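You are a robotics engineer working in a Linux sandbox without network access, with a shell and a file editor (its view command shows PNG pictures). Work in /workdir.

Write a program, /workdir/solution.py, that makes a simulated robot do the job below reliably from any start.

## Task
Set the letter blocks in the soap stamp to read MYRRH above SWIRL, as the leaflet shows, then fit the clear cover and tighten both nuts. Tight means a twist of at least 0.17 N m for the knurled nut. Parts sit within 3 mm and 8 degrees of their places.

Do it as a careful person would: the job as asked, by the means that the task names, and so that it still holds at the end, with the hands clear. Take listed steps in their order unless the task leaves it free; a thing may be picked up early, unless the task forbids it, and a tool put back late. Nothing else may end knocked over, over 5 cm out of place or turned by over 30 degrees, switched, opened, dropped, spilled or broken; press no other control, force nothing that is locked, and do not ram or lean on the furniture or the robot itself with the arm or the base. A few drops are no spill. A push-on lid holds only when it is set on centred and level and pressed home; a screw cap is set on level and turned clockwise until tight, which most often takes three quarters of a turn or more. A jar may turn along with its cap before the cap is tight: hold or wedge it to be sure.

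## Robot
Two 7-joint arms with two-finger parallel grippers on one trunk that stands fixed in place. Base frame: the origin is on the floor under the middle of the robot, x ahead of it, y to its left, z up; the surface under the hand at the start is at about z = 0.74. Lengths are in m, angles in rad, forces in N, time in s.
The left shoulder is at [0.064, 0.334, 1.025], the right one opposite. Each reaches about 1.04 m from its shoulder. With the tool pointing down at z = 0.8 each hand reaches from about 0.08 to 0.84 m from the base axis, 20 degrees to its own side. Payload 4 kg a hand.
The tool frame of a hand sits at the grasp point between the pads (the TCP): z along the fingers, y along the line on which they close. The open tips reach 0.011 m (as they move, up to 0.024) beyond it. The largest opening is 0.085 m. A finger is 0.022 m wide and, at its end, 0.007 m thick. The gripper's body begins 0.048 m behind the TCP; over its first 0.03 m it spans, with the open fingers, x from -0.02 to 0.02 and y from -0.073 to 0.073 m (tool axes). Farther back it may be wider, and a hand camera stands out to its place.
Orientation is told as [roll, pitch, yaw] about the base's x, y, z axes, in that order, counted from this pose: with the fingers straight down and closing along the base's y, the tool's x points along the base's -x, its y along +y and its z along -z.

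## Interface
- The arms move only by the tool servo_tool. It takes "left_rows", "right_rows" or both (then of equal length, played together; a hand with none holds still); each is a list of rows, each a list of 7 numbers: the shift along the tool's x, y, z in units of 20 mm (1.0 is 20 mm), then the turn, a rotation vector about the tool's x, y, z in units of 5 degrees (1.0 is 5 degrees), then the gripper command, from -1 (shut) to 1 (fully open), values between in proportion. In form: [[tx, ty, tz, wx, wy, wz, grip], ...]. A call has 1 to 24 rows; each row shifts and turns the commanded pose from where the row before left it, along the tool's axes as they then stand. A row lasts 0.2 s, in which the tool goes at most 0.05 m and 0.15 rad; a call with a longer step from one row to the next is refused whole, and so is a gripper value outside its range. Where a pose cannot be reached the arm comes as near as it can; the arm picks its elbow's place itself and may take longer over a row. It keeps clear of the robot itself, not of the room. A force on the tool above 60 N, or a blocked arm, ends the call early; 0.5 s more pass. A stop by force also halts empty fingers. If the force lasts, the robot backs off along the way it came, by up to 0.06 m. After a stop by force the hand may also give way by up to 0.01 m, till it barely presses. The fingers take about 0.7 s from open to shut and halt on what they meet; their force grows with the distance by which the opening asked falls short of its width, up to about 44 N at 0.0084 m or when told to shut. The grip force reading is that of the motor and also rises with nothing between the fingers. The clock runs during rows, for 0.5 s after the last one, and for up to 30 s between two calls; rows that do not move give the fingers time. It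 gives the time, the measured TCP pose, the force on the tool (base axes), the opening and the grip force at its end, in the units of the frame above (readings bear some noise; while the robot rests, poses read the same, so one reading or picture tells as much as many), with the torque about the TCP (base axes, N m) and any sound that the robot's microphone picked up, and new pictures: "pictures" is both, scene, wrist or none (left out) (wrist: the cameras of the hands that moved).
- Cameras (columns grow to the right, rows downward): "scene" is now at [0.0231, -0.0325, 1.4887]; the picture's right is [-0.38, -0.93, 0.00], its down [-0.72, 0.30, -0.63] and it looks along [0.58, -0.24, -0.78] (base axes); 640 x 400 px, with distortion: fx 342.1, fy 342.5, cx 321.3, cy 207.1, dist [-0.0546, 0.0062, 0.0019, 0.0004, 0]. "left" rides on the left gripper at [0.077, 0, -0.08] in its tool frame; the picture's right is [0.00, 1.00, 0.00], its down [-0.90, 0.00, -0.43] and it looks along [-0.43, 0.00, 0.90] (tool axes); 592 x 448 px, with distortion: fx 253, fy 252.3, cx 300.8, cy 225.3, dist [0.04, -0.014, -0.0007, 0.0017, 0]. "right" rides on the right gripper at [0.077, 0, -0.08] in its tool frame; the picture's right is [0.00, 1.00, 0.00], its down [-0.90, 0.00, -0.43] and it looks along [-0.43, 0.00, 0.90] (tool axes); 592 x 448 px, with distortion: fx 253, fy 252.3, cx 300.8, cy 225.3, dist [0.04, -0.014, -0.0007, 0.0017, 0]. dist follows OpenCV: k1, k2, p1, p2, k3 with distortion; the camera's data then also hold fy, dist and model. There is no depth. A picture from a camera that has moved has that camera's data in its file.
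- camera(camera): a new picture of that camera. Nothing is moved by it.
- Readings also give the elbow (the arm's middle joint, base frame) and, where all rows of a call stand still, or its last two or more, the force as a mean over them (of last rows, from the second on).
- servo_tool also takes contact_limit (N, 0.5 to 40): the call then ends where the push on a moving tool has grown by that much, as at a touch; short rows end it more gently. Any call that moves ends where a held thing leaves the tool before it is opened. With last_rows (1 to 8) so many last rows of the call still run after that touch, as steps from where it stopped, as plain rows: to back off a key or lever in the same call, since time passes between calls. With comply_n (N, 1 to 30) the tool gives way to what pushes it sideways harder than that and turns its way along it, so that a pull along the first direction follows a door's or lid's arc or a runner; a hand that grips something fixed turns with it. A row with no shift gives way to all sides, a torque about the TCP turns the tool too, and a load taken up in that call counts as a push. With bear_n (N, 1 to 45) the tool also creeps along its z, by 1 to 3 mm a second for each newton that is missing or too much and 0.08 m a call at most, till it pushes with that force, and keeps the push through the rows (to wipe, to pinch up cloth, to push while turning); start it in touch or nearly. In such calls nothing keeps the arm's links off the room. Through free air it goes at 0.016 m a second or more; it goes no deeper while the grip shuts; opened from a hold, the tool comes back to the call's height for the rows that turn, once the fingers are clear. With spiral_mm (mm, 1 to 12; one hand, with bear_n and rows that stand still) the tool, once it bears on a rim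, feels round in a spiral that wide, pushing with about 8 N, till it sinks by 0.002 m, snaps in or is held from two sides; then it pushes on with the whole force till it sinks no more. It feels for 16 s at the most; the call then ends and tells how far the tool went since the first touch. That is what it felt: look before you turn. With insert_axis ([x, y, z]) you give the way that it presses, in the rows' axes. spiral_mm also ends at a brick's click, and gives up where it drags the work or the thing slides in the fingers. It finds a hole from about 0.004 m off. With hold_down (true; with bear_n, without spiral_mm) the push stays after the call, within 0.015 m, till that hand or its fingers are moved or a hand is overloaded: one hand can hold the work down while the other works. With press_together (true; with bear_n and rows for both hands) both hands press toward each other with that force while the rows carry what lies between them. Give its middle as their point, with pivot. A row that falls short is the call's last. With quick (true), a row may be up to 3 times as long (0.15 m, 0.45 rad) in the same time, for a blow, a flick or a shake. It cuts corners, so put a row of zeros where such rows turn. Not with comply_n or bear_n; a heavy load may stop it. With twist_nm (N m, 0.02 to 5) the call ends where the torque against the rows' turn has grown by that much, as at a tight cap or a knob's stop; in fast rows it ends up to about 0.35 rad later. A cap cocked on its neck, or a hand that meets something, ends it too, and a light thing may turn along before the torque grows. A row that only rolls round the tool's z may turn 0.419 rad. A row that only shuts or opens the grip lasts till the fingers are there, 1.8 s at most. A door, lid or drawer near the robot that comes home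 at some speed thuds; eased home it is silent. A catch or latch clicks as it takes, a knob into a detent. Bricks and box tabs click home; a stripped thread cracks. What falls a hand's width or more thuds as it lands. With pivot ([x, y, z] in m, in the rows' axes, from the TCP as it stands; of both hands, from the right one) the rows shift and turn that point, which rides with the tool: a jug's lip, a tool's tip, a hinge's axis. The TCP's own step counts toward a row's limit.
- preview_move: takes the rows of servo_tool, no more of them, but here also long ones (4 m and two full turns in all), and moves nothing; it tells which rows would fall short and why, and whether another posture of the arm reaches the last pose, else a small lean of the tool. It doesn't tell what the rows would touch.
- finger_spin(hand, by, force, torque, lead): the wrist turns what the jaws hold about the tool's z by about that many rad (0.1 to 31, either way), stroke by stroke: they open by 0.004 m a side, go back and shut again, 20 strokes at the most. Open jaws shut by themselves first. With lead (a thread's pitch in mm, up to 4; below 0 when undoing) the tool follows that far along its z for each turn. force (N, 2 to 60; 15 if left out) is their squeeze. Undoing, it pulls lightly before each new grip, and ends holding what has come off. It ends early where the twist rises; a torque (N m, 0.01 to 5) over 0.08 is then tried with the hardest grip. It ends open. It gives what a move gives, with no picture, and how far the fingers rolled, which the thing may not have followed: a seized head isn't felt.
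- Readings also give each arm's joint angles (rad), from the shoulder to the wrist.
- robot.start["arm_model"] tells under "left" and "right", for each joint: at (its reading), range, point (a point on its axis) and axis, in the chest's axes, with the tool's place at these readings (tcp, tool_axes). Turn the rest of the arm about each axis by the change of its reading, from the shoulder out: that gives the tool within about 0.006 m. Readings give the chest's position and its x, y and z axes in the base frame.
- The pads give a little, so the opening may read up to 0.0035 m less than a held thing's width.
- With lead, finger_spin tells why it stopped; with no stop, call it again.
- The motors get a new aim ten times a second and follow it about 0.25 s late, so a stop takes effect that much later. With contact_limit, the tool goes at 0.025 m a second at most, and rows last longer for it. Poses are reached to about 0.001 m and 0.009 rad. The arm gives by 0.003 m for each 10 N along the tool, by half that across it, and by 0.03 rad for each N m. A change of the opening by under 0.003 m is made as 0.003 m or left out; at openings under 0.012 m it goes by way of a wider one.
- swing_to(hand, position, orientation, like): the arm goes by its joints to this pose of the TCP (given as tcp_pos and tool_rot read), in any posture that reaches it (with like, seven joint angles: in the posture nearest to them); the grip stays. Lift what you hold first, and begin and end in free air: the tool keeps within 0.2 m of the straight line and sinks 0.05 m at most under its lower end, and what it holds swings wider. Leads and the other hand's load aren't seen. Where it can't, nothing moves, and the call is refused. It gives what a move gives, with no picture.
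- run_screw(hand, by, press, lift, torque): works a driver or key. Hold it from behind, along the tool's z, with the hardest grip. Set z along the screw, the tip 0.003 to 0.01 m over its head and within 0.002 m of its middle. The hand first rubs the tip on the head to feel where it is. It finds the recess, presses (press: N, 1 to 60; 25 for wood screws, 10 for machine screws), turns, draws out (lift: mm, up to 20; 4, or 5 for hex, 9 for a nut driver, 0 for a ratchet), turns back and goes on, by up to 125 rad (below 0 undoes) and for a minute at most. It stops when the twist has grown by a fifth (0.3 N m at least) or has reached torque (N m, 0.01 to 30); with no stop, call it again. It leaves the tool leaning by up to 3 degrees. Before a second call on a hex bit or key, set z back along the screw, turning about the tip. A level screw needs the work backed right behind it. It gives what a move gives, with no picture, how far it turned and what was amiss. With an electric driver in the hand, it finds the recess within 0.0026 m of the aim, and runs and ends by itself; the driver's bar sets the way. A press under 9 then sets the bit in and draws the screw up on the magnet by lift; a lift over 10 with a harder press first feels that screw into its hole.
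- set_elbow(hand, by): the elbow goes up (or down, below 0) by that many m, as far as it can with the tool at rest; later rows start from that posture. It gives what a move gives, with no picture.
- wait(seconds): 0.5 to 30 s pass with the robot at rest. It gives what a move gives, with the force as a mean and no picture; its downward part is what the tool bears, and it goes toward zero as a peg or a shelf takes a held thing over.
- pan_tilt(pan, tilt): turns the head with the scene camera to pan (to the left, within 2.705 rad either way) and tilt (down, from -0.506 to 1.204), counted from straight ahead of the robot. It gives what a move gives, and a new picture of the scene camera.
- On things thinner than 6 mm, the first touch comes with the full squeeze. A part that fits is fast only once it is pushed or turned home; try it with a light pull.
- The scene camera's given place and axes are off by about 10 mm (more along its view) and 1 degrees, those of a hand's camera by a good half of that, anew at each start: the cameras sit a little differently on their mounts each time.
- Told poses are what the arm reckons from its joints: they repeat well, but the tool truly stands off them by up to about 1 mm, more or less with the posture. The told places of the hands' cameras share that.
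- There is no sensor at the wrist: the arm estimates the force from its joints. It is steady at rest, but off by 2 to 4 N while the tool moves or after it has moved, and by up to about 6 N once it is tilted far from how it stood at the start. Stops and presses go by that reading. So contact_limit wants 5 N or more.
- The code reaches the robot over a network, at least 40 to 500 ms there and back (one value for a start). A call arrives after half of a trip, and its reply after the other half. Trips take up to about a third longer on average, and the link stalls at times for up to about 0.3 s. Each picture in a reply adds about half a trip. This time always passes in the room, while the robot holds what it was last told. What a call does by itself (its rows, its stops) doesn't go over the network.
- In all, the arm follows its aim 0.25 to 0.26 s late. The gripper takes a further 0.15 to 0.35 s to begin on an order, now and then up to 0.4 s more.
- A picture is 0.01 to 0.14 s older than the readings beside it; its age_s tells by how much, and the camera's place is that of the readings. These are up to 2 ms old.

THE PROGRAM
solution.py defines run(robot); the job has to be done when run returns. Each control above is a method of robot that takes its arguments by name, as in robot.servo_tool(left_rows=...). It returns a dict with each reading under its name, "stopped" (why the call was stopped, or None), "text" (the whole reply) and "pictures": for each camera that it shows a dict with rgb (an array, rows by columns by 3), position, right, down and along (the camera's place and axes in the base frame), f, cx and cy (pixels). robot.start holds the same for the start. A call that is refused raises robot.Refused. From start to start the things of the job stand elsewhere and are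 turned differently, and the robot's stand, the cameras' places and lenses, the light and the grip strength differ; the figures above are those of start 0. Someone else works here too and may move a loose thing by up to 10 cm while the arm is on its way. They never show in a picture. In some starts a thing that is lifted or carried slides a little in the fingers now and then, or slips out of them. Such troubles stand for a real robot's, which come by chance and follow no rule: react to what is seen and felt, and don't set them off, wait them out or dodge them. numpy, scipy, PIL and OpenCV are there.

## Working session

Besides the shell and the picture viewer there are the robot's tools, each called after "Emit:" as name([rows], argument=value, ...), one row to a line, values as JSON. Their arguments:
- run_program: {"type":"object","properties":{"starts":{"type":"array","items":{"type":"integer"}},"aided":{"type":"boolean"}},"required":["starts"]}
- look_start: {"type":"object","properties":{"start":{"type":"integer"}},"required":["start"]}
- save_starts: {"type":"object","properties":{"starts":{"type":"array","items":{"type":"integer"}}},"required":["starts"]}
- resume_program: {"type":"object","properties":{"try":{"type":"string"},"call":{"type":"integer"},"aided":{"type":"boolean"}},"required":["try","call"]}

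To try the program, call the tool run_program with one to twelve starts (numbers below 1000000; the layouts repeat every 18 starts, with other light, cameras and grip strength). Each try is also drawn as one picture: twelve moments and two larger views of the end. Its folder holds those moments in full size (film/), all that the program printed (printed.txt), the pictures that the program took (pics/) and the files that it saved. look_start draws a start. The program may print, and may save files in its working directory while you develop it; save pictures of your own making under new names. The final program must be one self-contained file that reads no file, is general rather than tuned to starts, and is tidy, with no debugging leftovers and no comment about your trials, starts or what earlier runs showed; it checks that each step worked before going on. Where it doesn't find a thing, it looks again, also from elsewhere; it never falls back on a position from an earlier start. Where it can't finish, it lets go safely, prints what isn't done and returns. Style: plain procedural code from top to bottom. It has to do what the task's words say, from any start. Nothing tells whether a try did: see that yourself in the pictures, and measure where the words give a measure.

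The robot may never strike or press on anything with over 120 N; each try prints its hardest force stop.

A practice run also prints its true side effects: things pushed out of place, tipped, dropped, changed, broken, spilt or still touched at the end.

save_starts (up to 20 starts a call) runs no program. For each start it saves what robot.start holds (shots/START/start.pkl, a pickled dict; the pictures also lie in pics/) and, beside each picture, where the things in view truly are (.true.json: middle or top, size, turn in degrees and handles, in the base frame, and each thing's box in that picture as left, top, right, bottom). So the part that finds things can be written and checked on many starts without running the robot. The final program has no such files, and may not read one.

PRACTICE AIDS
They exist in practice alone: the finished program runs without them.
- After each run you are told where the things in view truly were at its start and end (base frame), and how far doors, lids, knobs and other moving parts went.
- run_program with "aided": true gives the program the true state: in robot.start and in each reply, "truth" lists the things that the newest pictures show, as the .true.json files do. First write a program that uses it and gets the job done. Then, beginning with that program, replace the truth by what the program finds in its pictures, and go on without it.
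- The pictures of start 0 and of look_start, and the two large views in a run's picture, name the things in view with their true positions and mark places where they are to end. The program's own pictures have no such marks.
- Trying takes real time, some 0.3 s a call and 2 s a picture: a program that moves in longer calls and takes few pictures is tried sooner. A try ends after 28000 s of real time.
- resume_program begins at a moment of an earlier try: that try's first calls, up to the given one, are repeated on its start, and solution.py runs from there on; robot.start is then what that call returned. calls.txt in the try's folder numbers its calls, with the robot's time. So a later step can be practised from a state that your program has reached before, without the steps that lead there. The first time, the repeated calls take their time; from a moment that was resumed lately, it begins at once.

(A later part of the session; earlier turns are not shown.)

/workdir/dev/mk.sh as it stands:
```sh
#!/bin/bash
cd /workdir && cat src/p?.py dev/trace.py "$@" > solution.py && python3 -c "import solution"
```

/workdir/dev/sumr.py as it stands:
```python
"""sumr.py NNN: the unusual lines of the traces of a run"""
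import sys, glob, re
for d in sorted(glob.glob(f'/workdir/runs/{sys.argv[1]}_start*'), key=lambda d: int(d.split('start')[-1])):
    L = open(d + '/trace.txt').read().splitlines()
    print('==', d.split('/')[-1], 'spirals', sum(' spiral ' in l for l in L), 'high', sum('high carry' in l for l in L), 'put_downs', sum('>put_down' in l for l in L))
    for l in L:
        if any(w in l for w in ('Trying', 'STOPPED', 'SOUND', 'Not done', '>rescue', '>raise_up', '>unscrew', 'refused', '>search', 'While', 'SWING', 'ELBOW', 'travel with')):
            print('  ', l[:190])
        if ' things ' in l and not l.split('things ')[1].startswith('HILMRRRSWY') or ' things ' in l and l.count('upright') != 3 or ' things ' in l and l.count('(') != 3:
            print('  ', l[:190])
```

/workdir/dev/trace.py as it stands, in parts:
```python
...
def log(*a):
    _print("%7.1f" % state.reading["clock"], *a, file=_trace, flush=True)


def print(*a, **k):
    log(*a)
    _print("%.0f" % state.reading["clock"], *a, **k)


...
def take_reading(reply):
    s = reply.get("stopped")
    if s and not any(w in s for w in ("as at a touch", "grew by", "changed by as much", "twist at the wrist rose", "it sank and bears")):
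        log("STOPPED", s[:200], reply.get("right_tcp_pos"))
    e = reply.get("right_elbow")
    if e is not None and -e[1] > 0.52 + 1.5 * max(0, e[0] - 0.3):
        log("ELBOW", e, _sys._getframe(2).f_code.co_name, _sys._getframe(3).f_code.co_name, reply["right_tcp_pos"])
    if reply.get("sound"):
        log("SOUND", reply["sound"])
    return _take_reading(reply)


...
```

```bash
cd /workdir && cat src/p7.py src/p5.py
```

```text
# ---------------------------------------------------------------- the blocks and the cover

def bring_over(goals_on):
    """Brings the load over one of its goals on the stamp. Gives the tool's place for the load to be home."""
    for _ in range(4):
        tools = [tool_for(goal) for goal in goals_on(state.body)]
        order = sorted(range(len(tools)), key=lambda index: apart(tools[index], tool_place())[1])
        index = next((index for index in order if carry(tools[index])), None)
        if index is None:
            raise Mishap("the stamp is out of reach")
        if refit_body(look()):
            return tool_for(goals_on(state.body)[index])
    raise Mishap("the stamp does not keep its place")


def lower_home(tool, entry):
    """Lowers the load by touch, and feels round if it lands on the rim at that height. True if it is home.

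    A load that has slid down in the fingers is home a few millimetres early.
    """
    def height():
        return tool_place()[0][2] - tool[0][2]

    early = min(entry - 1.5 * MM, 9 * MM)
    if glide(raised(tool, entry + 8 * MM), step=0.006, contact_limit=8):
        log("above", ((tool_place()[0] - state.aim["right"][0]) / MM).round(1))
        glide(raised(tool, -4 * MM), step=0.002, contact_limit=6)
    log("down", ((tool_place()[0] - tool[0]) / MM).round(1), state.reading["right_wrist_force"])
    if early < height() < entry + 8 * MM:
        servo("right", [still_row("right")] * 4, bear_n=8, spiral_mm=3)
        state.aim["right"] = tool_place()
        log("spiral", ((tool_place()[0] - tool[0]) / MM).round(1))
    return height() < early


def block_is_set(view, slot):
    seat = seat_place(state.body, slot)
    block = read_block(view, seat)
    log("check", slot, block and (block.letter, round(block.score, 2), (to_local(seat, block.place[0]) / MM).round(1)))
    return block and block.letter == TEXT[slot] and np.all(np.array(apart(block.place, seat)) < [1.7 * MM, 0.12])


def check_socket(slot, aslant):
    """Takes a new look at a socket, from above or from that far off. True if its block sits in it."""
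    view = look_over(seat_place(state.body, slot)[0], aslant)
    refit_body(view)
    return block_is_set(view, slot)


def proofread(view, slots):
    """Strikes off a slot whose block shows neither in this view nor in one from straight above."""
    for slot in [slot for slot in slots if not block_is_set(view, slot)]:
        if not check_socket(slot, 0.0):
            state.filled.remove(slot)
            state.lost_at = seat_place(state.body, slot)[0]
            raise Mishap(f"the block {TEXT[slot]} does not sit in its socket")


def set_block(slot):
    def goals_on(body):
        return [seat_place(body, slot)]

    # A block that was lost over its socket may have dropped right into it.
    if state.lost_at is not None and check_socket(slot, 0.05) and check_socket(slot, -0.05):
        state.filled.append(slot)
        return
    fetch("block", TEXT[slot], goals_on(state.body))
    if not lower_home(bring_over(goals_on), BLOCK_HEIGHT - HEAD_HEIGHT):
        raise Mishap("the block did not go into its socket")
    release()
    state.filled.append(slot)
    glide(raised(state.aim["right"], 0.016))
    view = look()
    refit_body(view)
    proofread(view, [slot])


def fit_cover():
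    def goals_on(body):
        return [cover_place(body), cover_place((body[0], about_z(math.pi) @ body[1]))]

    gather("cover")
    view = look_over(state.body[0])
    refit_body(view)
    proofread(view, range(len(TEXT)))
    fetch("cover", "", goals_on(state.body))
    if not lower_home(bring_over(goals_on), STUD_HEIGHT - COLLAR_HEIGHT):
        raise Mishap("the cover did not go over the studs")
    release()
    state.covered = True
    glide(raised(state.aim["right"], 0.05))
    if not cover_is_on(look()) and not cover_is_on(look_over(state.body[0])):
        state.covered, state.lost_at = False, state.body[0]
        raise Mishap("the cover does not sit on the stamp")


def cover_is_on(view):
    refit_body(view)
    score, place = match_handle(view, cover_place(state.body), 6 * MM, [0])
    log("cover", round(score, 2), (to_local(cover_place(state.body), place[0]) / MM).round(1), apart(place, cover_place(state.body))[1].round(2))
    return score > 0.7 and apart(place, cover_place(state.body))[0] < 3.5 * MM


# ---------------------------------------------------------------- the nuts

def two_hand_plan(body, end):
    """The left tool's place at the other end and the right tool's yaw for the nut of this end, or None.

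    The hands have room for each other if the stamp lies across the table with this end to the right.
    """
    near, far = nut_place(body, end)[0], nut_place(body, 1 - end)[0]
    if abs(heading(far - near) - math.pi / 2) > 0.4 or far[0] > 0.53 or far[1] < -0.3:
        return None
    left = raised(make_grasp(moved(stamp(), body), math.pi * (1 - end), -0.6, STUDS[0, 0]).tool, 2 * MM)
    if (hand_clearance(left, FULL_OPENING, obstacles(far, stamp())) < 5 * MM
            or find_posture("left", [drawn_back(left, 0.1), left]) is None):
        return None
    yaw = heading(far - near) - 0.6
    angles = find_posture("right", [(near + height * UP, tool_frame(yaw)) for height in (0.08, 0.015)])
    return (left, yaw) if angles is not None and -2.5 < angles[6] < 2.8 - SPIN_SWEEP else None


def move_stamp(end):
    """Lifts the stamp by its sides and lays it where both hands can work at this end."""
    for _ in range(4):
        if two_hand_plan(state.body, end):
            return
        grasp = best_grasp(stamp(), upright_grasps(stamp())) or any_grasp(stamp())
        if grasp is None:
            raise GiveUp("there is no room to take hold of the stamp")
        if take(stamp(), grasp):
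            put_down(lambda place: two_hand_plan(place, end), wanted=(0.385, -0.22))
    raise Mishap("the stamp did not get to where both hands can work at it")


def steady_stamp(left):
    """The left hand takes hold of the stamp's sides at this place of its tool."""
    if not (travel(drawn_back(left, 0.1), "left", then=[left]) and glide(drawn_back(left, 0.03), hand="left")
            and glide(left, hand="left", step=0.005, contact_limit=8)):
        raise Mishap("the left hand did not get to the stamp")
    set_opening(0.0, "left")
    log("left", opening("left"), state.reading["left_wrist_force"], state.reading["left_grasp_force"])
    if abs(opening("left") - BODY_WIDTH) > 3.5 * MM:
        raise Mishap("the left hand did not close on the stamp as it should")


def free_stamp():
    if state.aim["left"][0][2] < 0.95:
        set_opening(FULL_OPENING, "left")
        glide(drawn_back(state.aim["left"], 0.1), hand="left")
        park("left")


def spin(angle, torque):
    """Turns the nut with the fingers, clockwise if the angle is above 0. True if it ended at this torque."""
    reply = take_reading(state.robot.finger_spin(hand="right", by=angle, force=15, torque=torque,
                                                 lead=math.copysign(NUT_PITCH / MM, angle)))
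    state.aim["right"], state.grip["right"] = tool_place(), 2 * opening() / FULL_OPENING - 1
    log("spin", reply.get("fingers rolled"), reply["stopped"], tool_place()[0], joints("right")[6], opening())
    return "torque" in (reply["stopped"] or "")


def run_down(tool):
    """Spins the nut down, two turns at a time, from this place of the tool. True if it comes tight on the cover.

    A nut that is tight gets a harder twist on top, as far as the fingers' grip allows, and is then tried again.
    One that is tight after a few turns has jammed on the thread.
    """
    for turns in range(2, 14, 2):
        if spin(4 * math.pi, 1.1 * NUT_TORQUE):
            spin(0.5, 1.6 * NUT_TORQUE)
            if spin(0.5, 1.1 * NUT_TORQUE):
                return turns > 4
        if opening() < 2 * NUT_RADIUS:
            break
        glide(raised(tool, -min(turns * NUT_PITCH, NUT_START - NUT_SEAT)))
    return False


def unscrew():
    """Takes a nut that has not gone on well off its stud again, unless it has fallen off by itself."""
    for _ in range(8):
        if opening() < 2 * NUT_RADIUS - 3.5 * MM:
            return
        if opening() < 2 * NUT_RADIUS + 3.5 * MM:
            state.grip["right"], nut = -1.0, make_thing("nut", (np.zeros(3), np.eye(3)))
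            pick_up(nut, inverse(make_grasp(nut, 0.0, 0.0).tool))
            return
        spin(-4 * math.pi, 4 * NUT_TORQUE)
    raise GiveUp("a nut is stuck on its stud")


def tighten_nut():
    end = len(state.nutted)
    gather("nut")
    move_stamp(end)
    yaw = two_hand_plan(state.body, end)[1]

    def goals_on(body):
        return [(nut_place(body, end, NUT_START)[0], tool_frame(yaw) @ state.load.hold[1])]

    fetch("nut", "", [within(nut_place(state.body, end), level_place(0, 0, 0, turn)) for turn in range(6)])
    bring_over(goals_on)
    plan = two_hand_plan(state.body, end)
    if plan is None:
        raise Mishap("the stamp has been moved")
    steady_stamp(plan[0])
    if not refit_body(look()):
        raise Mishap("the stamp has moved")
    tool = tool_for(goals_on(state.body)[0])
    if not lower_home(tool, STUD_HEIGHT + NUT_HEIGHT - NUT_START):
        raise Mishap("the nut did not go onto the stud")
    state.load, state.lost_at = None, tool[0]
    if not run_down(tool):
        unscrew()
        raise Mishap("the nut did not come tight on the cover")
    state.nutted.append(end)
    rise()
    free_stamp()


# ---------------------------------------------------------------- the job

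def let_go():
    """Leaves both hands empty and raised."""
    free_stamp()
    if state.load:
        put_down()
    else:
        set_opening(max(opening() + 8 * MM, 0.03))
        rise()


def next_step():
    """The first thing that is still to do, and the function that does it; None if the job is done."""
    for slot, letter in enumerate(TEXT):
        if slot not in state.filled:
            return f"set {letter} in socket {slot + 1}", functools.partial(set_block, slot)
    if not state.covered:
        return "fit the cover", fit_cover
    if len(state.nutted) < len(STUDS):
        return f"tighten nut {len(state.nutted) + 1}", tighten_nut
    return None


def do_the_job():
    """Takes the steps in their order. After a mishap it clears up, looks again and goes on from what it sees."""
    tries, shaken = Counter(), False
    while next_step():
        name, step = next_step()
        tries[name] += 1
        if tries[name] > 8:
            raise GiveUp(f"it could not {name}")
        try:
            if shaken:
                let_go()
                if state.lost_at is not None:
                    note(look_over(state.lost_at))
                find_stamp()
            shaken = False
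            step()
        except (Mishap, state.robot.Refused) as mishap:
            print(f"Trying again to {name}: {mishap}.")
            shaken = True


def run(robot):
    begin(robot)
    try:
        park("left")
        get_to_know_the_table()
        do_the_job()
        print("Done: the stamp reads MYRRH above SWIRL, the cover is on and both nuts are tight.")
    except GiveUp as reason:
        print(f"Not done, as {reason}. Still to do: {next_step()[0]}, and the steps after it.")
        try:
            let_go()
        except Mishap as mishap:
            print(f"While letting go: {mishap}.")
    park("right")
# ---------------------------------------------------------------- keeping track of the table

MAP_CELL = 2.5 * MM
MAP = plane_grid(0.36, 0.62, MAP_CELL) + [0.6, -0.3, RACK_TOP]


def stamp():
    return make_thing("body", state.body)


def on_stamp(point):
    return (np.abs(to_local(state.body, point)[:2]) < [BODY_LENGTH / 2, BODY_WIDTH / 2]).all()


def map_cells(points):
    """The column and the row of the map for each point."""
    return np.round((np.asarray(points) - MAP[0, 0])[..., :2] * [1, -1] / MAP_CELL).astype(np.int32)


def note_racks(view):
    """Adds the wood in this view to the map, and outlines the racks: the wood that is wide enough for one."""
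    in_view = (in_picture(view, project(view, MAP)) & (rectify(view, hidden_mask(view), MAP) == 0)
               & (np.linalg.norm(MAP - view["position"], axis=2) < 1.5 * (view["position"][2] - RACK_TOP)))
    state.wood[in_view] = rectify(view, materials(view)["wood"], MAP)[in_view] > 0.5
    wide = cv2.dilate(cv2.erode(closed(state.wood, 7), np.ones((19, 19), np.uint8)), np.ones((17, 17), np.uint8))
    state.racks = np.zeros_like(wide)
    for contour in cv2.findContours(wide, cv2.RETR_EXTERNAL, cv2.CHAIN_APPROX_SIMPLE)[0]:
        cv2.fillConvexPoly(state.racks, np.round(cv2.boxPoints(cv2.minAreaRect(contour))).astype(np.int32), 1)


def on_rack(point):
    return sample(state.racks, map_cells([point]))[0] > 0


def on_table(thing):
    return not on_stamp(thing.place[0]) and not on_rack(thing.place[0])


def behind_studs(view, point):
    """Whether the ray to this point passes the top of a stud, so that what it shows may be a nut on that."""
    crossing = on_level(view, project(view, point), state.body[0][2] + NUT_SEAT)
    return any(flat_distance(crossing, nut_place(state.body, end)[0]) < NUT_RADIUS for end in (0, 1))


def known_solids():
    return [solid for thing in state.things + [stamp()] for solid in solids_of(thing)]


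def parts_missing(kind):
    """How many of the parts of this kind that are still to be fitted are not known to stand upright on the table."""
    wanted = {"block": [letter for slot, letter in enumerate(TEXT) if slot not in state.filled],
              "cover": [""] * (not state.covered), "nut": [""] * (len(STUDS) - len(state.nutted))}[kind]
    known = [thing.letter for thing in state.things if thing.kind == kind and thing.rest == "upright"]
    return sum((Counter(wanted) - Counter(known)).values())


def note(view):
    """Brings the stamp's place, the racks and the loose things up to date. Gives the things in this view."""
    state.body = find_body([view]) or state.body
    if state.load:
        return []
    note_racks(view)
    found = find_upright_blocks(view) + find_nuts(view, solids_of(stamp())) + find_covers(view)
    for thing in found:
        if thing.letter not in TEXT and not on_stamp(thing.place[0]):
            top = on_level(view, project(view, thing.place[0]), SPARE_TOP)
            thing.kind, thing.place = "spare", (top, thing.place[1])
    found = [thing for thing in found
             if (thing.kind == "spare" or on_table(thing)) and not behind_studs(view, thing.place[0])]
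    kept = [old for old in state.things if (old.rest == "upright" or not in_sight(view, old.place[0]))
            and all(flat_distance(old.place[0], new.place[0]) > 14 * MM for new in found)]
    state.things = found + [old for old in kept if old.kind == "spare" or on_table(old)]
    fallen = list(filter(on_table, find_fallen_blocks(view, known_solids()))) if parts_missing("block") else []
    state.things += fallen
    return found + fallen


def forget(thing):
    state.things = [other for other in state.things if other is not thing]


def height_map(but, rack_height):
    """The height of all that stands on the table, but for one thing; 0 where the table is bare."""
    things = [thing for thing in state.things if thing is not but] + ([] if but and but.kind == "body" else [stamp()])
    heights = np.zeros(MAP.shape[:2], np.float32)
    for solid in sorted((solid for thing in things for solid in solids_of(thing)), key=lambda s: s[:, 2].max()):
        cv2.fillConvexPoly(heights, cv2.convexHull(map_cells(solid)), solid[:, 2].max())
    return np.maximum(heights, state.racks * np.float32(rack_height))


def obstacles(near, but):
    """Points on the tops of all that stands near this point, but for one thing."""
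    heights = height_map(but, RACK_TOP)
    points = np.c_[MAP[heights > 0][:, :2], heights[heights > 0]]
    return points[np.linalg.norm(points[:, :2] - near[:2], axis=1) < 0.22]


def survey_places(wider):
    """Tool places from which the camera sees the whole work area, the far row last."""
    rows = [(0.44, 0.0, (-0.07, -0.32, -0.57)), (0.58, 0.0, (-0.59, -0.32, -0.05)), (0.72, 0.22, (-0.04, -0.32, -0.59))]
    if wider:
        rows = [(0.33, 0.0, (-0.1, -0.45)), (0.46, 0.0, (-0.72, -0.45, -0.2, 0.07)),
                (0.62, 0.15, (0.07, -0.2, -0.45, -0.72)), (0.76, 0.5, (-0.68, -0.45, -0.2, 0.03))]
    return [(np.array([x, y, 0.92]), tool_frame(math.pi, lean)) for x, lean, ys in rows for y in ys]


def look_over(point, aslant=0.0):
    """A view with the camera right above this point, or that far off it, or as near to that as the hand gets."""
    toward = heading(shoulder("right") - point)
    for short, lean, turn in itertools.product((aslant, -aslant, 0.07, -0.07, 0.12), (0.2, 0.45), (0.0, 0.8, -0.8)):
        rotation = tool_frame(toward + turn, lean)
        camera = np.r_[point[:2], TABLE + 0.21] + short * about_z(toward)[:, 0]
        if travel((camera - rotation @ CAMERA_MOUNT, rotation)):
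            break
    return look()


def look_at(thing, aside=0.0):
    """A view of where this thing should be. A nut is seen aslant, which tells its top from its foot."""
    return look_over(thing.place[0], aside + 0.06 * (thing.kind == "nut"))


def search(have_it, hint):
    """Looks at the spot hinted at, then over the whole table from two sets of places, until it is found."""
    note(look_over(hint))
    for wider in (False, True):
        for place in sorted(survey_places(wider), key=lambda place: flat_distance(place[0] + [0.05, 0, 0], hint)):
            if have_it():
                return True
            state.looks_left -= 1
            if state.looks_left < 0:
                raise GiveUp("a part was not found, however often it was looked for")
            if travel(place):
                note(look())
    return have_it()


def find_stamp():
    before = state.body
    if not search(lambda: state.body is not before, before[0]):
        raise GiveUp("the stamp was not found again")


def refit_body(view):
    """Finds the stamp in this view, or else elsewhere. True if it is about where it was thought to be."""
    before = state.body
    body, share, _ = match_body(view, before, 8 * MM, range(-6, 7, 3))
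    log("refit", round(share, 2), np.round(apart(body, before), 4))
    if share < 0.45:
        find_stamp()
        return False
    state.body = body
    distance, angle = apart(body, before)
    return distance < 5 * MM and angle < 0.08


def views_of_body():
    """Views of the stamp from several sides."""
    toward, views = heading(shoulder("right") - state.body[0]), []
    for turn, lean in ((1.6, 0), (0, 0), (0, 0.45), (-1.6, 0), (1.3, 0.35), (-1.3, 0.35), (0.8, 0.2), (-0.8, 0.2)):
        if len(views) < 5 and travel(drawn_back((state.body[0], tool_frame(toward + turn, lean)), 0.09 + 0.05 * lean)):
            views.append(look())
    return views


def get_to_know_the_table():
    """Finds the leaflets and the stamp, calibrates the camera on the stamp, and notes all the loose things."""
    for wider in (False, True, False, True):
        views = [look() for place in survey_places(wider) if travel(place)]
        state.leaflets = state.leaflets or find_leaflets(views[-3:])
        state.body = find_body(views)
        if state.body and calibrate(views + views_of_body(), state.body):
            body, views = state.body, [aim_view(view, state.errors) for view in views]
            state.leaflets = find_leaflets(views[-3:]) or state.leaflets
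            for view in views:
                note(view)
            state.body = body
            return
    raise GiveUp("the stamp body was not found")
```

```bash
cd /workdir && ls runs | tail -30 && ls runs/047_start222224 && grep -il "leant" runs/*/* 2>/dev/null | head; grep -rh "leant" runs/048*/ 2>/dev/null | cut -c1-400 | head
```

```text
045_start47
045_start48
045_start49
045_start51
045_start52
046_start53
046_start54
046_start55
046_start56
046_start57
046_start58
046_start59
046_start60
046_start61
046_start62
046_start63
046_start64
047_start13990
047_start13996
047_start222223
047_start222224
047_start558001
047_start558005
047_start720015
047_start720016
047_start900021
047_start900026
047_start90011
047_start90012
048_start222224
calls.txt
film
film.png
pics
printed.txt
solution.py
runs/048_start222224/printed.txt
the right wrist leant on something, up to 16 N
```

```bash
cd /workdir && cat runs/048_start222224/printed.txt | cut -c1-1500 | head -40; cat runs/048_start222224/solution.py | head -40
```

```text
clock: 531.2
left_tcp_pos: [0.3802, 0.3001, 1.0299]
left_tool_rot: [-0.002, 0.0, 3.142]
left_wrist_force: [0.0, -0.4, -1.6]
left_torque: [-0.08, 0.0, -0.13]
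left_width: 0.0853
left_grasp_force: 0.1
left_joint angles: [0.431, 0.052, 0.363, 1.862, -0.019, 1.229, -0.063]
left_elbow: [0.0848, 0.3249, 1.4452]
right_tcp_pos: [0.4605, -0.5345, 0.8373]
right_tool_rot: [-0.09, 0.871, -3.138]
right_wrist_force: [-0.2, 3.1, 1.8]
right_torque: [-0.31, 0.17, -0.17]
right_width: 0.026
right_grasp_force: 0.0
right_joint angles: [-0.349, 0.866, 0.873, 2.416, -1.897, 1.429, 2.737]
right_elbow: [0.3619, -0.4479, 1.2941]
the right wrist leant on something, up to 16 N
chest position: [0.0002, 0.0001, 1.0248]
chest axes: [[1.0, 0.0, -0.0001], [0.0, 1.0, -0.0001], [0.0001, 0.0001, 1.0]]
head pan, tilt: [-0.595, 0.923]
stops so far: 1
stopped (right hand): the arm was blocked (hand on something outside); the commanded pose is now the measured one
stopped (right hand): the arm was blocked (hand on something outside); the commanded pose is now the measured one
def run(robot):
    print(robot.start["text"][:1500])
    print(robot.start["stopped"])
```

```bash
cd /workdir && python3 - <<'E'
p='dev/trace.py'
s=open(p).read()
s=s.replace('''    if reply.get("sound"):
''','''    for line in reply.get("text", "").splitlines():
        if any(w in line for w in ("leant", "rammed", "struck", "blocked", "knock")):
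            log("LEANT", line[:160], _sys._getframe(1).f_code.co_name, _sys._getframe(2).f_code.co_name, _sys._getframe(3).f_code.co_name, reply.get("right_tcp_pos"), reply.get("right_tool_rot"))
    if reply.get("sound"):
''')
open(p,'w').write(s)
p='dev/sumr.py'
s=open(p).read()
s=s.replace("'Trying',","'Trying', 'LEANT',")
open(p,'w').write(s)
E
cat > /tmp/cfg.py <<'E'

SEED = 11
JAM = 0.0
DROPS = {"block": (1, 0.35, (0.05, 0.6)), "cover": (1, 0.3, (0.1, 0.9)), "nut": (1, 0.5, (0.05, 0.6)), "body": (1, 0.0, (0.2, 0.9))}
E
python3 dev/final.py /tmp/clean.py; dev/mk.sh /tmp/cfg.py dev/drop.py; python3 -c "print([n%18 for n in (222224,82,86,88,73,83,100,104,106)])"
```

```text
2020 lines
[14, 10, 14, 16, 1, 11, 10, 14, 16]
```

Emit:
run_program(starts=[222224,82,86,88,73,83,118,122])

```text
start 222224: the program ran to its end; ended at 1561 s after 568 calls; force stops 0; side effects: none; picture: runs/049_start222224/film.png
truly, at the start (base frame, m): stamp body middle [0.486, -0.232, 0.768], turned 51.0 degrees; letter m block middle [0.511, -0.337, 0.754], turned -25.0 degrees; letter y block middle [0.548, -0.359, 0.754], turned -12.0 degrees; letter r block middle [0.535, -0.455, 0.754], turned 54.0 degrees; letter r block middle [0.788, -0.598, 0.754], turned 171.0 degrees; letter h block middle [0.72, -0.244, 0.754], turned -160.0 degrees; letter s block middle [0.521, -0.616, 0.754], turned 53.0 degrees; letter w block middle [0.739, -0.674, 0.754], turned 23.0 degrees; letter i block middle [0.674, -0.009, 0.754], turned -65.0 degrees; letter r block middle [0.508, -0.671, 0.754], turned -128.0 degrees; letter l block middle [0.719, -0.07, 0.754], turned 8.0 degrees; stamp cover middle [0.669, -0.353, 0.755], turned 144.0 degrees; knurled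 nut middle [0.784, -0.382, 0.748], turned 73.0 degrees; knurled nut middle [0.729, -0.542, 0.748], turned -152.0 degrees; letter u block middle [0.61, -0.532, 0.759], turned -90.0 degrees; letter t block middle [0.61, -0.486, 0.759], turned -90.0 degrees
truly, at the end (base frame, m): stamp body middle [0.385, -0.219, 0.768], turned 90.0 degrees; letter m block middle [0.402, -0.186, 0.76], turned -90.0 degrees; letter y block middle [0.402, -0.203, 0.76], turned -90.0 degrees; letter r block middle [0.402, -0.219, 0.76], turned -90.0 degrees; letter r block middle [0.367, -0.236, 0.76], turned -90.0 degrees; letter h block middle [0.403, -0.252, 0.76], turned -90.0 degrees; letter s block middle [0.366, -0.187, 0.76], turned -90.0 degrees; letter w block middle [0.366, -0.203, 0.76], turned -90.0 degrees; letter i block middle [0.367, -0.22, 0.76], turned -90.0 degrees; letter r block middle [0.402, -0.236, 0.76], turned -90.0 degrees; letter l block middle [0.367, -0.253, 0.76], turned -90.0 degrees; stamp cover middle [0.385, -0.22, 0.79], turned -90.0 degrees; knurled nut middle [0.385, -0.161, 0.791], turned 93.0 degrees; knurled nut middle [0.385, -0.277, 0.791], turned 25.0 degrees; letter t block middle [0.61, -0.486, 0.759], turned -90.0 degrees; dowelled rail middle [0.628, 0.27, 0.799], turned -90.0 degrees
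124 Trying again to set Y in socket 2: the part slipped out of the fingers.
234 Trying again to set H in socket 5: the part slipped out of the fingers.
358 Trying again to set S in socket 6: the part slipped out of the fingers.
518 Trying again to set W in socket 7: the part slipped out of the fingers.
645 Trying again to set I in socket 8: the part slipped out of the fingers.
800 Trying again to set L in socket 10: the part slipped out of the fingers.
1553 Done: the stamp reads MYRRH above SWIRL, the cover is on and both nuts are tight.

start 82: the program ran to its end; ended at 1060 s after 534 calls; force stops 0; side effects: none; picture: runs/049_start82/film.png
truly, at the start (base frame, m): stamp body middle [0.668, -0.225, 0.768], turned -85.0 degrees; letter m block middle [0.661, 0.082, 0.754], turned -22.0 degrees; letter y block middle [0.573, -0.256, 0.754], turned 165.0 degrees; letter r block middle [0.84, -0.174, 0.754], turned -127.0 degrees; letter r block middle [0.553, -0.171, 0.754], turned 179.0 degrees; letter h block middle [0.529, 0.062, 0.754], turned -170.0 degrees; letter s block middle [0.602, -0.425, 0.754], turned 49.0 degrees; letter w block middle [0.545, -0.462, 0.754], turned 46.0 degrees; letter i block middle [0.655, -0.337, 0.754], turned -153.0 degrees; letter r block middle [0.718, -0.593, 0.754], turned 27.0 degrees; letter l block middle [0.773, -0.081, 0.754], turned -64.0 degrees; stamp cover middle [0.763, -0.25, 0.755], turned -87.0 degrees; knurled nut middle [0.476, -0.057, 0.748], turned 168.0 degrees; knurled nut middle [0.847, -0.096, 0.748], turned -94.0 degrees; letter u block middle [0.66, -0.432, 0.759], turned -90.0 degrees; letter holder middle [0.688, -0.455, 0.748], turned -90.0 degrees
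truly, at the end (base frame, m): stamp body middle [0.385, -0.219, 0.768], turned 90.0 degrees; letter m block middle [0.367, -0.252, 0.76], turned 90.0 degrees; letter y block middle [0.367, -0.236, 0.76], turned 90.0 degrees; letter r block middle [0.367, -0.203, 0.76], turned 90.0 degrees; letter r block middle [0.367, -0.219, 0.76], turned 90.0 degrees; letter h block middle [0.367, -0.186, 0.76], turned 90.0 degrees; letter s block middle [0.403, -0.252, 0.76], turned 90.0 degrees; letter w block middle [0.402, -0.236, 0.76], turned 90.0 degrees; letter i block middle [0.403, -0.22, 0.76], turned 90.0 degrees; letter r block middle [0.403, -0.203, 0.76], turned 90.0 degrees; letter l block middle [0.403, -0.187, 0.76], turned 90.0 degrees; stamp cover middle [0.384, -0.219, 0.79], turned 90.0 degrees; knurled nut middle [0.444, -0.102, 0.752], turned -180.0 degrees; knurled nut middle [0.847, -0.096, 0.748], turned -94.0 degrees; fresh bar of swirled soap middle [0.12, -0.646, 0.966], turned 180.0 degrees; spacer ring middle [0.596, 0.22, 0.745], turned -90.0 degrees
114 Trying again to set M in socket 1: the part slipped out of the fingers.
202 Trying again to set Y in socket 2: the part slipped out of the fingers.
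318 Trying again to set R in socket 3: the part slipped out of the fingers.
422 Trying again to set R in socket 4: the part slipped out of the fingers.
516 Trying again to set H in socket 5: the part slipped out of the fingers.
798 Trying again to tighten nut 1: the part slipped out of the fingers.
820 Trying again to tighten nut 1: the hand did not get to the part.
844 Trying again to tighten nut 1: the hand did not get to the part.
898 Trying again to tighten nut 1: the hand did not get to the part.
922 Trying again to tighten nut 1: the hand did not get to the part.
977 Trying again to tighten nut 1: the hand did not get to the part.
1001 Trying again to tighten nut 1: the hand did not get to the part.
1054 Trying again to tighten nut 1: the hand did not get to the part.
1054 Not done, as it could not tighten nut 1. Still to do: tighten nut 1, and the steps after it.

start 86: the program ran to its end; ended at 1256 s after 422 calls; force stops 0; side effects: none; picture: runs/049_start86/film.png
truly, at the start (base frame, m): stamp body middle [0.486, -0.232, 0.768], turned 51.0 degrees; letter m block middle [0.511, -0.337, 0.754], turned -25.0 degrees; letter y block middle [0.548, -0.359, 0.754], turned -12.0 degrees; letter r block middle [0.535, -0.455, 0.754], turned 54.0 degrees; letter r block middle [0.788, -0.598, 0.754], turned 171.0 degrees; letter h block middle [0.72, -0.244, 0.754], turned -160.0 degrees; letter s block middle [0.521, -0.616, 0.754], turned 53.0 degrees; letter w block middle [0.739, -0.674, 0.754], turned 23.0 degrees; letter i block middle [0.674, -0.009, 0.754], turned -65.0 degrees; letter r block middle [0.508, -0.671, 0.754], turned -128.0 degrees; letter l block middle [0.719, -0.07, 0.754], turned 8.0 degrees; stamp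 cover middle [0.669, -0.353, 0.755], turned 144.0 degrees; knurled nut middle [0.784, -0.382, 0.748], turned 73.0 degrees; knurled nut middle [0.729, -0.542, 0.748], turned -152.0 degrees; spacer ring middle [0.541, 0.063, 0.745], turned -90.0 degrees; spacer ring middle [0.546, 0.12, 0.745], turned -90.0 degrees
truly, at the end (base frame, m): stamp body middle [0.385, -0.219, 0.768], turned 90.0 degrees; letter m block middle [0.403, -0.187, 0.76], turned -90.0 degrees; letter y block middle [0.403, -0.203, 0.76], turned -91.0 degrees; letter r block middle [0.403, -0.219, 0.76], turned -90.0 degrees; letter r block middle [0.367, -0.236, 0.76], turned -90.0 degrees; letter h block middle [0.403, -0.253, 0.76], turned -91.0 degrees; letter s block middle [0.367, -0.186, 0.76], turned -90.0 degrees; letter w block middle [0.367, -0.203, 0.76], turned -90.0 degrees; letter i block middle [0.367, -0.219, 0.76], turned -90.0 degrees; letter r block middle [0.403, -0.236, 0.76], turned -90.0 degrees; letter l block middle [0.367, -0.252, 0.76], turned -90.0 degrees; stamp cover middle [0.385, -0.219, 0.79], turned -90.0 degrees; knurled nut middle [0.385, -0.161, 0.791], turned 98.0 degrees; knurled nut middle [0.385, -0.277, 0.791], turned 27.0 degrees; letter t block middle [0.61, -0.486, 0.759], turned -90.0 degrees; dowelled rail middle [0.628, 0.27, 0.799], turned -90.0 degrees
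150 Trying again to set R in socket 3: the part slipped out of the fingers.
261 Trying again to set S in socket 6: the part slipped out of the fingers.
385 Trying again to set I in socket 8: the part slipped out of the fingers.
470 Trying again to set R in socket 9: the part slipped out of the fingers.
522 Trying again to set L in socket 10: the part slipped out of the fingers.
591 Trying again to fit the cover: the part slipped out of the fingers.
1248 Done: the stamp reads MYRRH above SWIRL, the cover is on and both nuts are tight.

start 88: the program ran to its end; ended at 1133 s after 343 calls; force stops 0; side effects: none; picture: runs/049_start88/film.png
truly, at the start (base frame, m): stamp body middle [0.579, -0.259, 0.768], turned -97.0 degrees; letter m block middle [0.551, -0.098, 0.754], turned 48.0 degrees; letter y block middle [0.558, -0.477, 0.754], turned 76.0 degrees; letter r block middle [0.635, -0.613, 0.754], turned 110.0 degrees; letter r block middle [0.477, -0.304, 0.754], turned -29.0 degrees; letter h block middle [0.721, -0.014, 0.754], turned 82.0 degrees; letter s block middle [0.487, -0.486, 0.754], turned 84.0 degrees; letter w block middle [0.425, -0.351, 0.754], turned -106.0 degrees; letter i block middle [0.751, -0.457, 0.754], turned 85.0 degrees; letter r block middle [0.497, -0.233, 0.754], turned 162.0 degrees; letter l block middle [0.738, -0.053, 0.754], turned -167.0 degrees; stamp cover middle [0.714, -0.26, 0.755], turned -94.0 degrees; knurled nut middle [0.739, -0.121, 0.748], turned -96.0 degrees; knurled nut middle [0.685, -0.606, 0.748], turned -66.0 degrees; letter n block middle [0.61, -0.068, 0.759], turned -90.0 degrees; letter o block middle [0.61, -0.114, 0.759], turned -90.0 degrees
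truly, at the end (base frame, m): stamp body middle [0.385, -0.22, 0.768], turned -90.0 degrees; letter m block middle [0.404, -0.187, 0.76], turned -90.0 degrees; letter y block middle [0.403, -0.203, 0.76], turned -90.0 degrees; letter r block middle [0.368, -0.236, 0.76], turned -90.0 degrees; letter r block middle [0.403, -0.236, 0.76], turned -91.0 degrees; letter h block middle [0.403, -0.252, 0.76], turned -90.0 degrees; letter s block middle [0.368, -0.187, 0.76], turned -90.0 degrees; letter w block middle [0.367, -0.203, 0.76], turned -90.0 degrees; letter i block middle [0.368, -0.22, 0.76], turned -91.0 degrees; letter r block middle [0.404, -0.22, 0.76], turned -90.0 degrees; letter l block middle [0.367, -0.253, 0.76], turned -90.0 degrees; stamp cover middle [0.386, -0.22, 0.79], turned -90.0 degrees; knurled nut middle [0.386, -0.162, 0.791], turned -102.0 degrees; knurled nut middle [0.385, -0.278, 0.791], turned 110.0 degrees; spacer ring middle [0.546, 0.22, 0.745], turned -90.0 degrees; letter u block middle [0.61, -0.432, 0.759], turned -90.0 degrees
194 Trying again to set R in socket 4: the part slipped out of the fingers.
393 Trying again to set R in socket 9: the fingers did not close on the part as they should.
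1126 Done: the stamp reads MYRRH above SWIRL, the cover is on and both nuts are tight.

start 73: the program ran to its end; ended at 1448 s after 476 calls; force stops 0; side effects: none; picture: runs/049_start73/film.png
truly, at the start (base frame, m): stamp body middle [0.468, -0.24, 0.768], turned 95.0 degrees; letter m block middle [0.56, -0.121, 0.754], turned 136.0 degrees; letter y block middle [0.685, -0.684, 0.754], turned 77.0 degrees; letter r block middle [0.719, -0.559, 0.754], turned -5.0 degrees; letter r block middle [0.601, -0.336, 0.754], turned -168.0 degrees; letter h block middle [0.73, -0.046, 0.754], turned 128.0 degrees; letter s block middle [0.822, -0.54, 0.754], turned 93.0 degrees; letter w block middle [0.533, -0.379, 0.754], turned 51.0 degrees; letter i block middle [0.759, -0.182, 0.754], turned -97.0 degrees; letter r block middle [0.534, -0.561, 0.754], turned -149.0 degrees; letter l block middle [0.758, -0.117, 0.754], turned 105.0 degrees; stamp cover middle [0.705, -0.277, 0.755], turned -1.0 degrees; knurled nut middle [0.731, -0.402, 0.748], turned -133.0 degrees; knurled nut middle [0.513, -0.61, 0.748], turned -62.0 degrees; spacer ring middle [0.541, 0.113, 0.745], turned -90.0 degrees; spacer ring middle [0.546, 0.17, 0.745], turned -90.0 degrees
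truly, at the end (base frame, m): stamp body middle [0.385, -0.219, 0.768], turned 90.0 degrees; letter m block middle [0.403, -0.186, 0.76], turned -90.0 degrees; letter y block middle [0.403, -0.202, 0.76], turned -90.0 degrees; letter r block middle [0.367, -0.235, 0.76], turned -90.0 degrees; letter r block middle [0.403, -0.219, 0.76], turned -90.0 degrees; letter h block middle [0.403, -0.251, 0.76], turned -90.0 degrees; letter s block middle [0.367, -0.186, 0.76], turned -90.0 degrees; letter w block middle [0.367, -0.202, 0.76], turned -90.0 degrees; letter i block middle [0.367, -0.219, 0.76], turned -90.0 degrees; letter r block middle [0.403, -0.235, 0.76], turned -90.0 degrees; letter l block middle [0.367, -0.252, 0.76], turned -90.0 degrees; stamp cover middle [0.385, -0.218, 0.79], turned -90.0 degrees; knurled nut middle [0.385, -0.161, 0.791], turned -76.0 degrees; knurled nut middle [0.385, -0.277, 0.791], turned 117.0 degrees; spacer ring middle [0.546, 0.17, 0.745], turned -90.0 degrees; letter t block middle [0.61, -0.436, 0.759], turned -90.0 degrees
135 Trying again to set Y in socket 2: the part slipped out of the fingers.
411 Trying again to set I in socket 8: the part slipped out of the fingers.
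644 Trying again to fit the cover: the part slipped out of the fingers.
731 Trying again to tighten nut 1: the part slipped out of the fingers.
1441 Done: the stamp reads MYRRH above SWIRL, the cover is on and both nuts are tight.

start 83: the program ran to its end; ended at 1531 s after 537 calls; force stops 0; side effects: none; picture: runs/049_start83/film.png
truly, at the start (base frame, m): stamp body middle [0.588, -0.3, 0.768], turned -90.0 degrees; letter m block middle [0.744, -0.122, 0.754], turned 21.0 degrees; letter y block middle [0.787, -0.312, 0.754], turned 67.0 degrees; letter r block middle [0.648, -0.295, 0.754], turned -9.0 degrees; letter r block middle [0.481, -0.298, 0.754], turned 63.0 degrees; letter h block middle [0.472, -0.091, 0.754], turned 177.0 degrees; letter s block middle [0.751, -0.474, 0.754], turned 2.0 degrees; letter w block middle [0.55, -0.621, 0.754], turned -32.0 degrees; letter i block middle [0.546, -0.46, 0.754], turned -147.0 degrees; letter r block middle [0.796, -0.252, 0.754], turned 152.0 degrees; letter l block middle [0.505, -0.181, 0.754], turned 100.0 degrees; stamp cover middle [0.713, -0.3, 0.755], turned -87.0 degrees; knurled nut middle [0.784, -0.168, 0.748], turned -74.0 degrees; knurled nut middle [0.552, -0.407, 0.748], turned -43.0 degrees; spacer ring middle [0.541, 0.113, 0.745], turned -90.0 degrees; spacer ring middle [0.546, 0.17, 0.745], turned -90.0 degrees
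truly, at the end (base frame, m): stamp body middle [0.388, -0.219, 0.768], turned -90.0 degrees; letter m block middle [0.406, -0.186, 0.76], turned -90.0 degrees; letter y block middle [0.406, -0.203, 0.76], turned -91.0 degrees; letter r block middle [0.406, -0.219, 0.76], turned -90.0 degrees; letter r block middle [0.406, -0.236, 0.76], turned -90.0 degrees; letter h block middle [0.406, -0.252, 0.76], turned -90.0 degrees; letter s block middle [0.37, -0.187, 0.76], turned -90.0 degrees; letter w block middle [0.37, -0.203, 0.76], turned -90.0 degrees; letter i block middle [0.37, -0.219, 0.76], turned -90.0 degrees; letter r block middle [0.37, -0.236, 0.76], turned -90.0 degrees; letter l block middle [0.37, -0.252, 0.76], turned -90.0 degrees; stamp cover middle [0.389, -0.22, 0.79], turned -90.0 degrees; knurled nut middle [0.388, -0.277, 0.791], turned 136.0 degrees; knurled nut middle [0.388, -0.161, 0.791], turned -106.0 degrees; spacer ring middle [0.546, 0.17, 0.745], turned -90.0 degrees; letter t block middle [0.61, -0.436, 0.759], turned -90.0 degrees
126 Trying again to set M in socket 1: the part slipped out of the fingers.
172 Trying again to set Y in socket 2: the fingers did not close on the part as they should.
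363 Trying again to set S in socket 6: the part slipped out of the fingers.
446 Trying again to set S in socket 6: the part slipped out of the fingers.
588 Trying again to set W in socket 7: the part slipped out of the fingers.
818 Trying again to set L in socket 10: the part slipped out of the fingers.
940 Trying again to tighten nut 1: the part slipped out of the fingers.
1524 Done: the stamp reads MYRRH above SWIRL, the cover is on and both nuts are tight.

start 118: the program ran to its end; ended at 1481 s after 558 calls; force stops 0; side effects: none; picture: runs/049_start118/film.png
truly, at the start (base frame, m): stamp body middle [0.668, -0.226, 0.768], turned -85.0 degrees; letter m block middle [0.661, 0.082, 0.754], turned -22.0 degrees; letter y block middle [0.573, -0.256, 0.754], turned 165.0 degrees; letter r block middle [0.84, -0.175, 0.754], turned -127.0 degrees; letter r block middle [0.553, -0.171, 0.754], turned 179.0 degrees; letter h block middle [0.529, 0.062, 0.754], turned -170.0 degrees; letter s block middle [0.602, -0.425, 0.754], turned 49.0 degrees; letter w block middle [0.544, -0.463, 0.754], turned 46.0 degrees; letter i block middle [0.655, -0.337, 0.754], turned -153.0 degrees; letter r block middle [0.718, -0.593, 0.754], turned 27.0 degrees; letter l block middle [0.773, -0.082, 0.754], turned -64.0 degrees; stamp cover middle [0.763, -0.25, 0.755], turned -87.0 degrees; knurled nut middle [0.476, -0.057, 0.748], turned 168.0 degrees; knurled nut middle [0.847, -0.096, 0.748], turned -94.0 degrees; letter u block middle [0.66, -0.432, 0.759], turned -90.0 degrees; letter t block middle [0.66, -0.386, 0.759], turned -90.0 degrees
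truly, at the end (base frame, m): stamp body middle [0.384, -0.221, 0.768], turned -90.0 degrees; letter m block middle [0.402, -0.188, 0.76], turned -90.0 degrees; letter y block middle [0.402, -0.205, 0.76], turned -90.0 degrees; letter r block middle [0.402, -0.238, 0.76], turned -90.0 degrees; letter r block middle [0.402, -0.222, 0.76], turned -90.0 degrees; letter h block middle [0.402, -0.254, 0.76], turned -90.0 degrees; letter s block middle [0.366, -0.188, 0.76], turned -90.0 degrees; letter w block middle [0.366, -0.205, 0.76], turned -90.0 degrees; letter i block middle [0.366, -0.221, 0.76], turned -90.0 degrees; letter r block middle [0.366, -0.238, 0.76], turned -90.0 degrees; letter l block middle [0.366, -0.255, 0.76], turned -90.0 degrees; stamp cover middle [0.385, -0.221, 0.79], turned -90.0 degrees; knurled nut middle [0.384, -0.163, 0.791], turned 121.0 degrees; knurled nut middle [0.384, -0.279, 0.791], turned 86.0 degrees; fresh bar of swirled soap middle [0.12, -0.646, 0.966], turned 180.0 degrees; spacer ring middle [0.596, 0.22, 0.745], turned -90.0 degrees
164 Trying again to set R in socket 3: the part slipped out of the fingers.
216 Trying again to set R in socket 4: the fingers did not close on the part as they should.
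325 Trying again to set S in socket 6: the part slipped out of the fingers.
441 Trying again to set S in socket 6: the hand did not get to the part.
467 Trying again to set S in socket 6: the hand did not get to the part.
616 Trying again to set I in socket 8: the part slipped out of the fingers.
875 Trying again to tighten nut 1: the part slipped out of the fingers.
1213 Trying again to tighten nut 2: the part slipped out of the fingers.
1472 Done: the stamp reads MYRRH above SWIRL, the cover is on and both nuts are tight.

start 122: the program ran to its end; ended at 1312 s after 486 calls; force stops 0; side effects: none; picture: runs/049_start122/film.png
truly, at the start (base frame, m): stamp body middle [0.486, -0.232, 0.768], turned 51.0 degrees; letter m block middle [0.511, -0.337, 0.754], turned -25.0 degrees; letter y block middle [0.548, -0.359, 0.754], turned -12.0 degrees; letter r block middle [0.535, -0.455, 0.754], turned 54.0 degrees; letter r block middle [0.788, -0.598, 0.754], turned 171.0 degrees; letter h block middle [0.72, -0.244, 0.754], turned -160.0 degrees; letter s block middle [0.521, -0.616, 0.754], turned 53.0 degrees; letter i block middle [0.674, -0.009, 0.754], turned -65.0 degrees; letter r block middle [0.508, -0.671, 0.754], turned -128.0 degrees; letter l block middle [0.719, -0.07, 0.754], turned 8.0 degrees; stamp cover middle [0.669, -0.353, 0.755], turned 144.0 degrees; knurled nut middle [0.784, -0.382, 0.748], turned 73.0 degrees; knurled nut middle [0.729, -0.542, 0.748], turned -152.0 degrees; letter n block middle [0.61, -0.168, 0.759], turned -90.0 degrees; letter o block middle [0.61, -0.214, 0.759], turned -90.0 degrees; letter e block middle [0.666, -0.122, 0.759], turned -90.0 degrees
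truly, at the end (base frame, m): stamp body middle [0.385, -0.219, 0.768], turned 90.0 degrees; letter m block middle [0.404, -0.186, 0.76], turned -90.0 degrees; letter y block middle [0.404, -0.202, 0.76], turned -90.0 degrees; letter r block middle [0.404, -0.219, 0.76], turned -90.0 degrees; letter r block middle [0.368, -0.236, 0.76], turned -90.0 degrees; letter h block middle [0.404, -0.252, 0.76], turned -90.0 degrees; letter s block middle [0.368, -0.186, 0.76], turned -90.0 degrees; letter w block middle [0.368, -0.203, 0.76], turned -90.0 degrees; letter i block middle [0.368, -0.219, 0.76], turned -90.0 degrees; letter r block middle [0.404, -0.236, 0.76], turned -90.0 degrees; letter l block middle [0.368, -0.252, 0.76], turned -90.0 degrees; stamp cover middle [0.386, -0.218, 0.79], turned -90.0 degrees; knurled nut middle [0.385, -0.161, 0.791], turned 76.0 degrees; knurled nut middle [0.386, -0.277, 0.791], turned -80.0 degrees; letter t block middle [0.61, -0.486, 0.759], turned -90.0 degrees; dowelled rail middle [0.628, 0.27, 0.799], turned -90.0 degrees
170 Trying again to set R in socket 4: the part slipped out of the fingers.
222 Trying again to set H in socket 5: the part slipped out of the fingers.
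336 Trying again to set S in socket 6: the part slipped out of the fingers.
449 Trying again to set I in socket 8: the part slipped out of the fingers.
555 Trying again to set L in socket 10: the part slipped out of the fingers.
696 Trying again to tighten nut 1: the part slipped out of the fingers.
1009 Trying again to tighten nut 2: the part slipped out of the fingers.
1304 Done: the stamp reads MYRRH above SWIRL, the cover is on and both nuts are tight.
```

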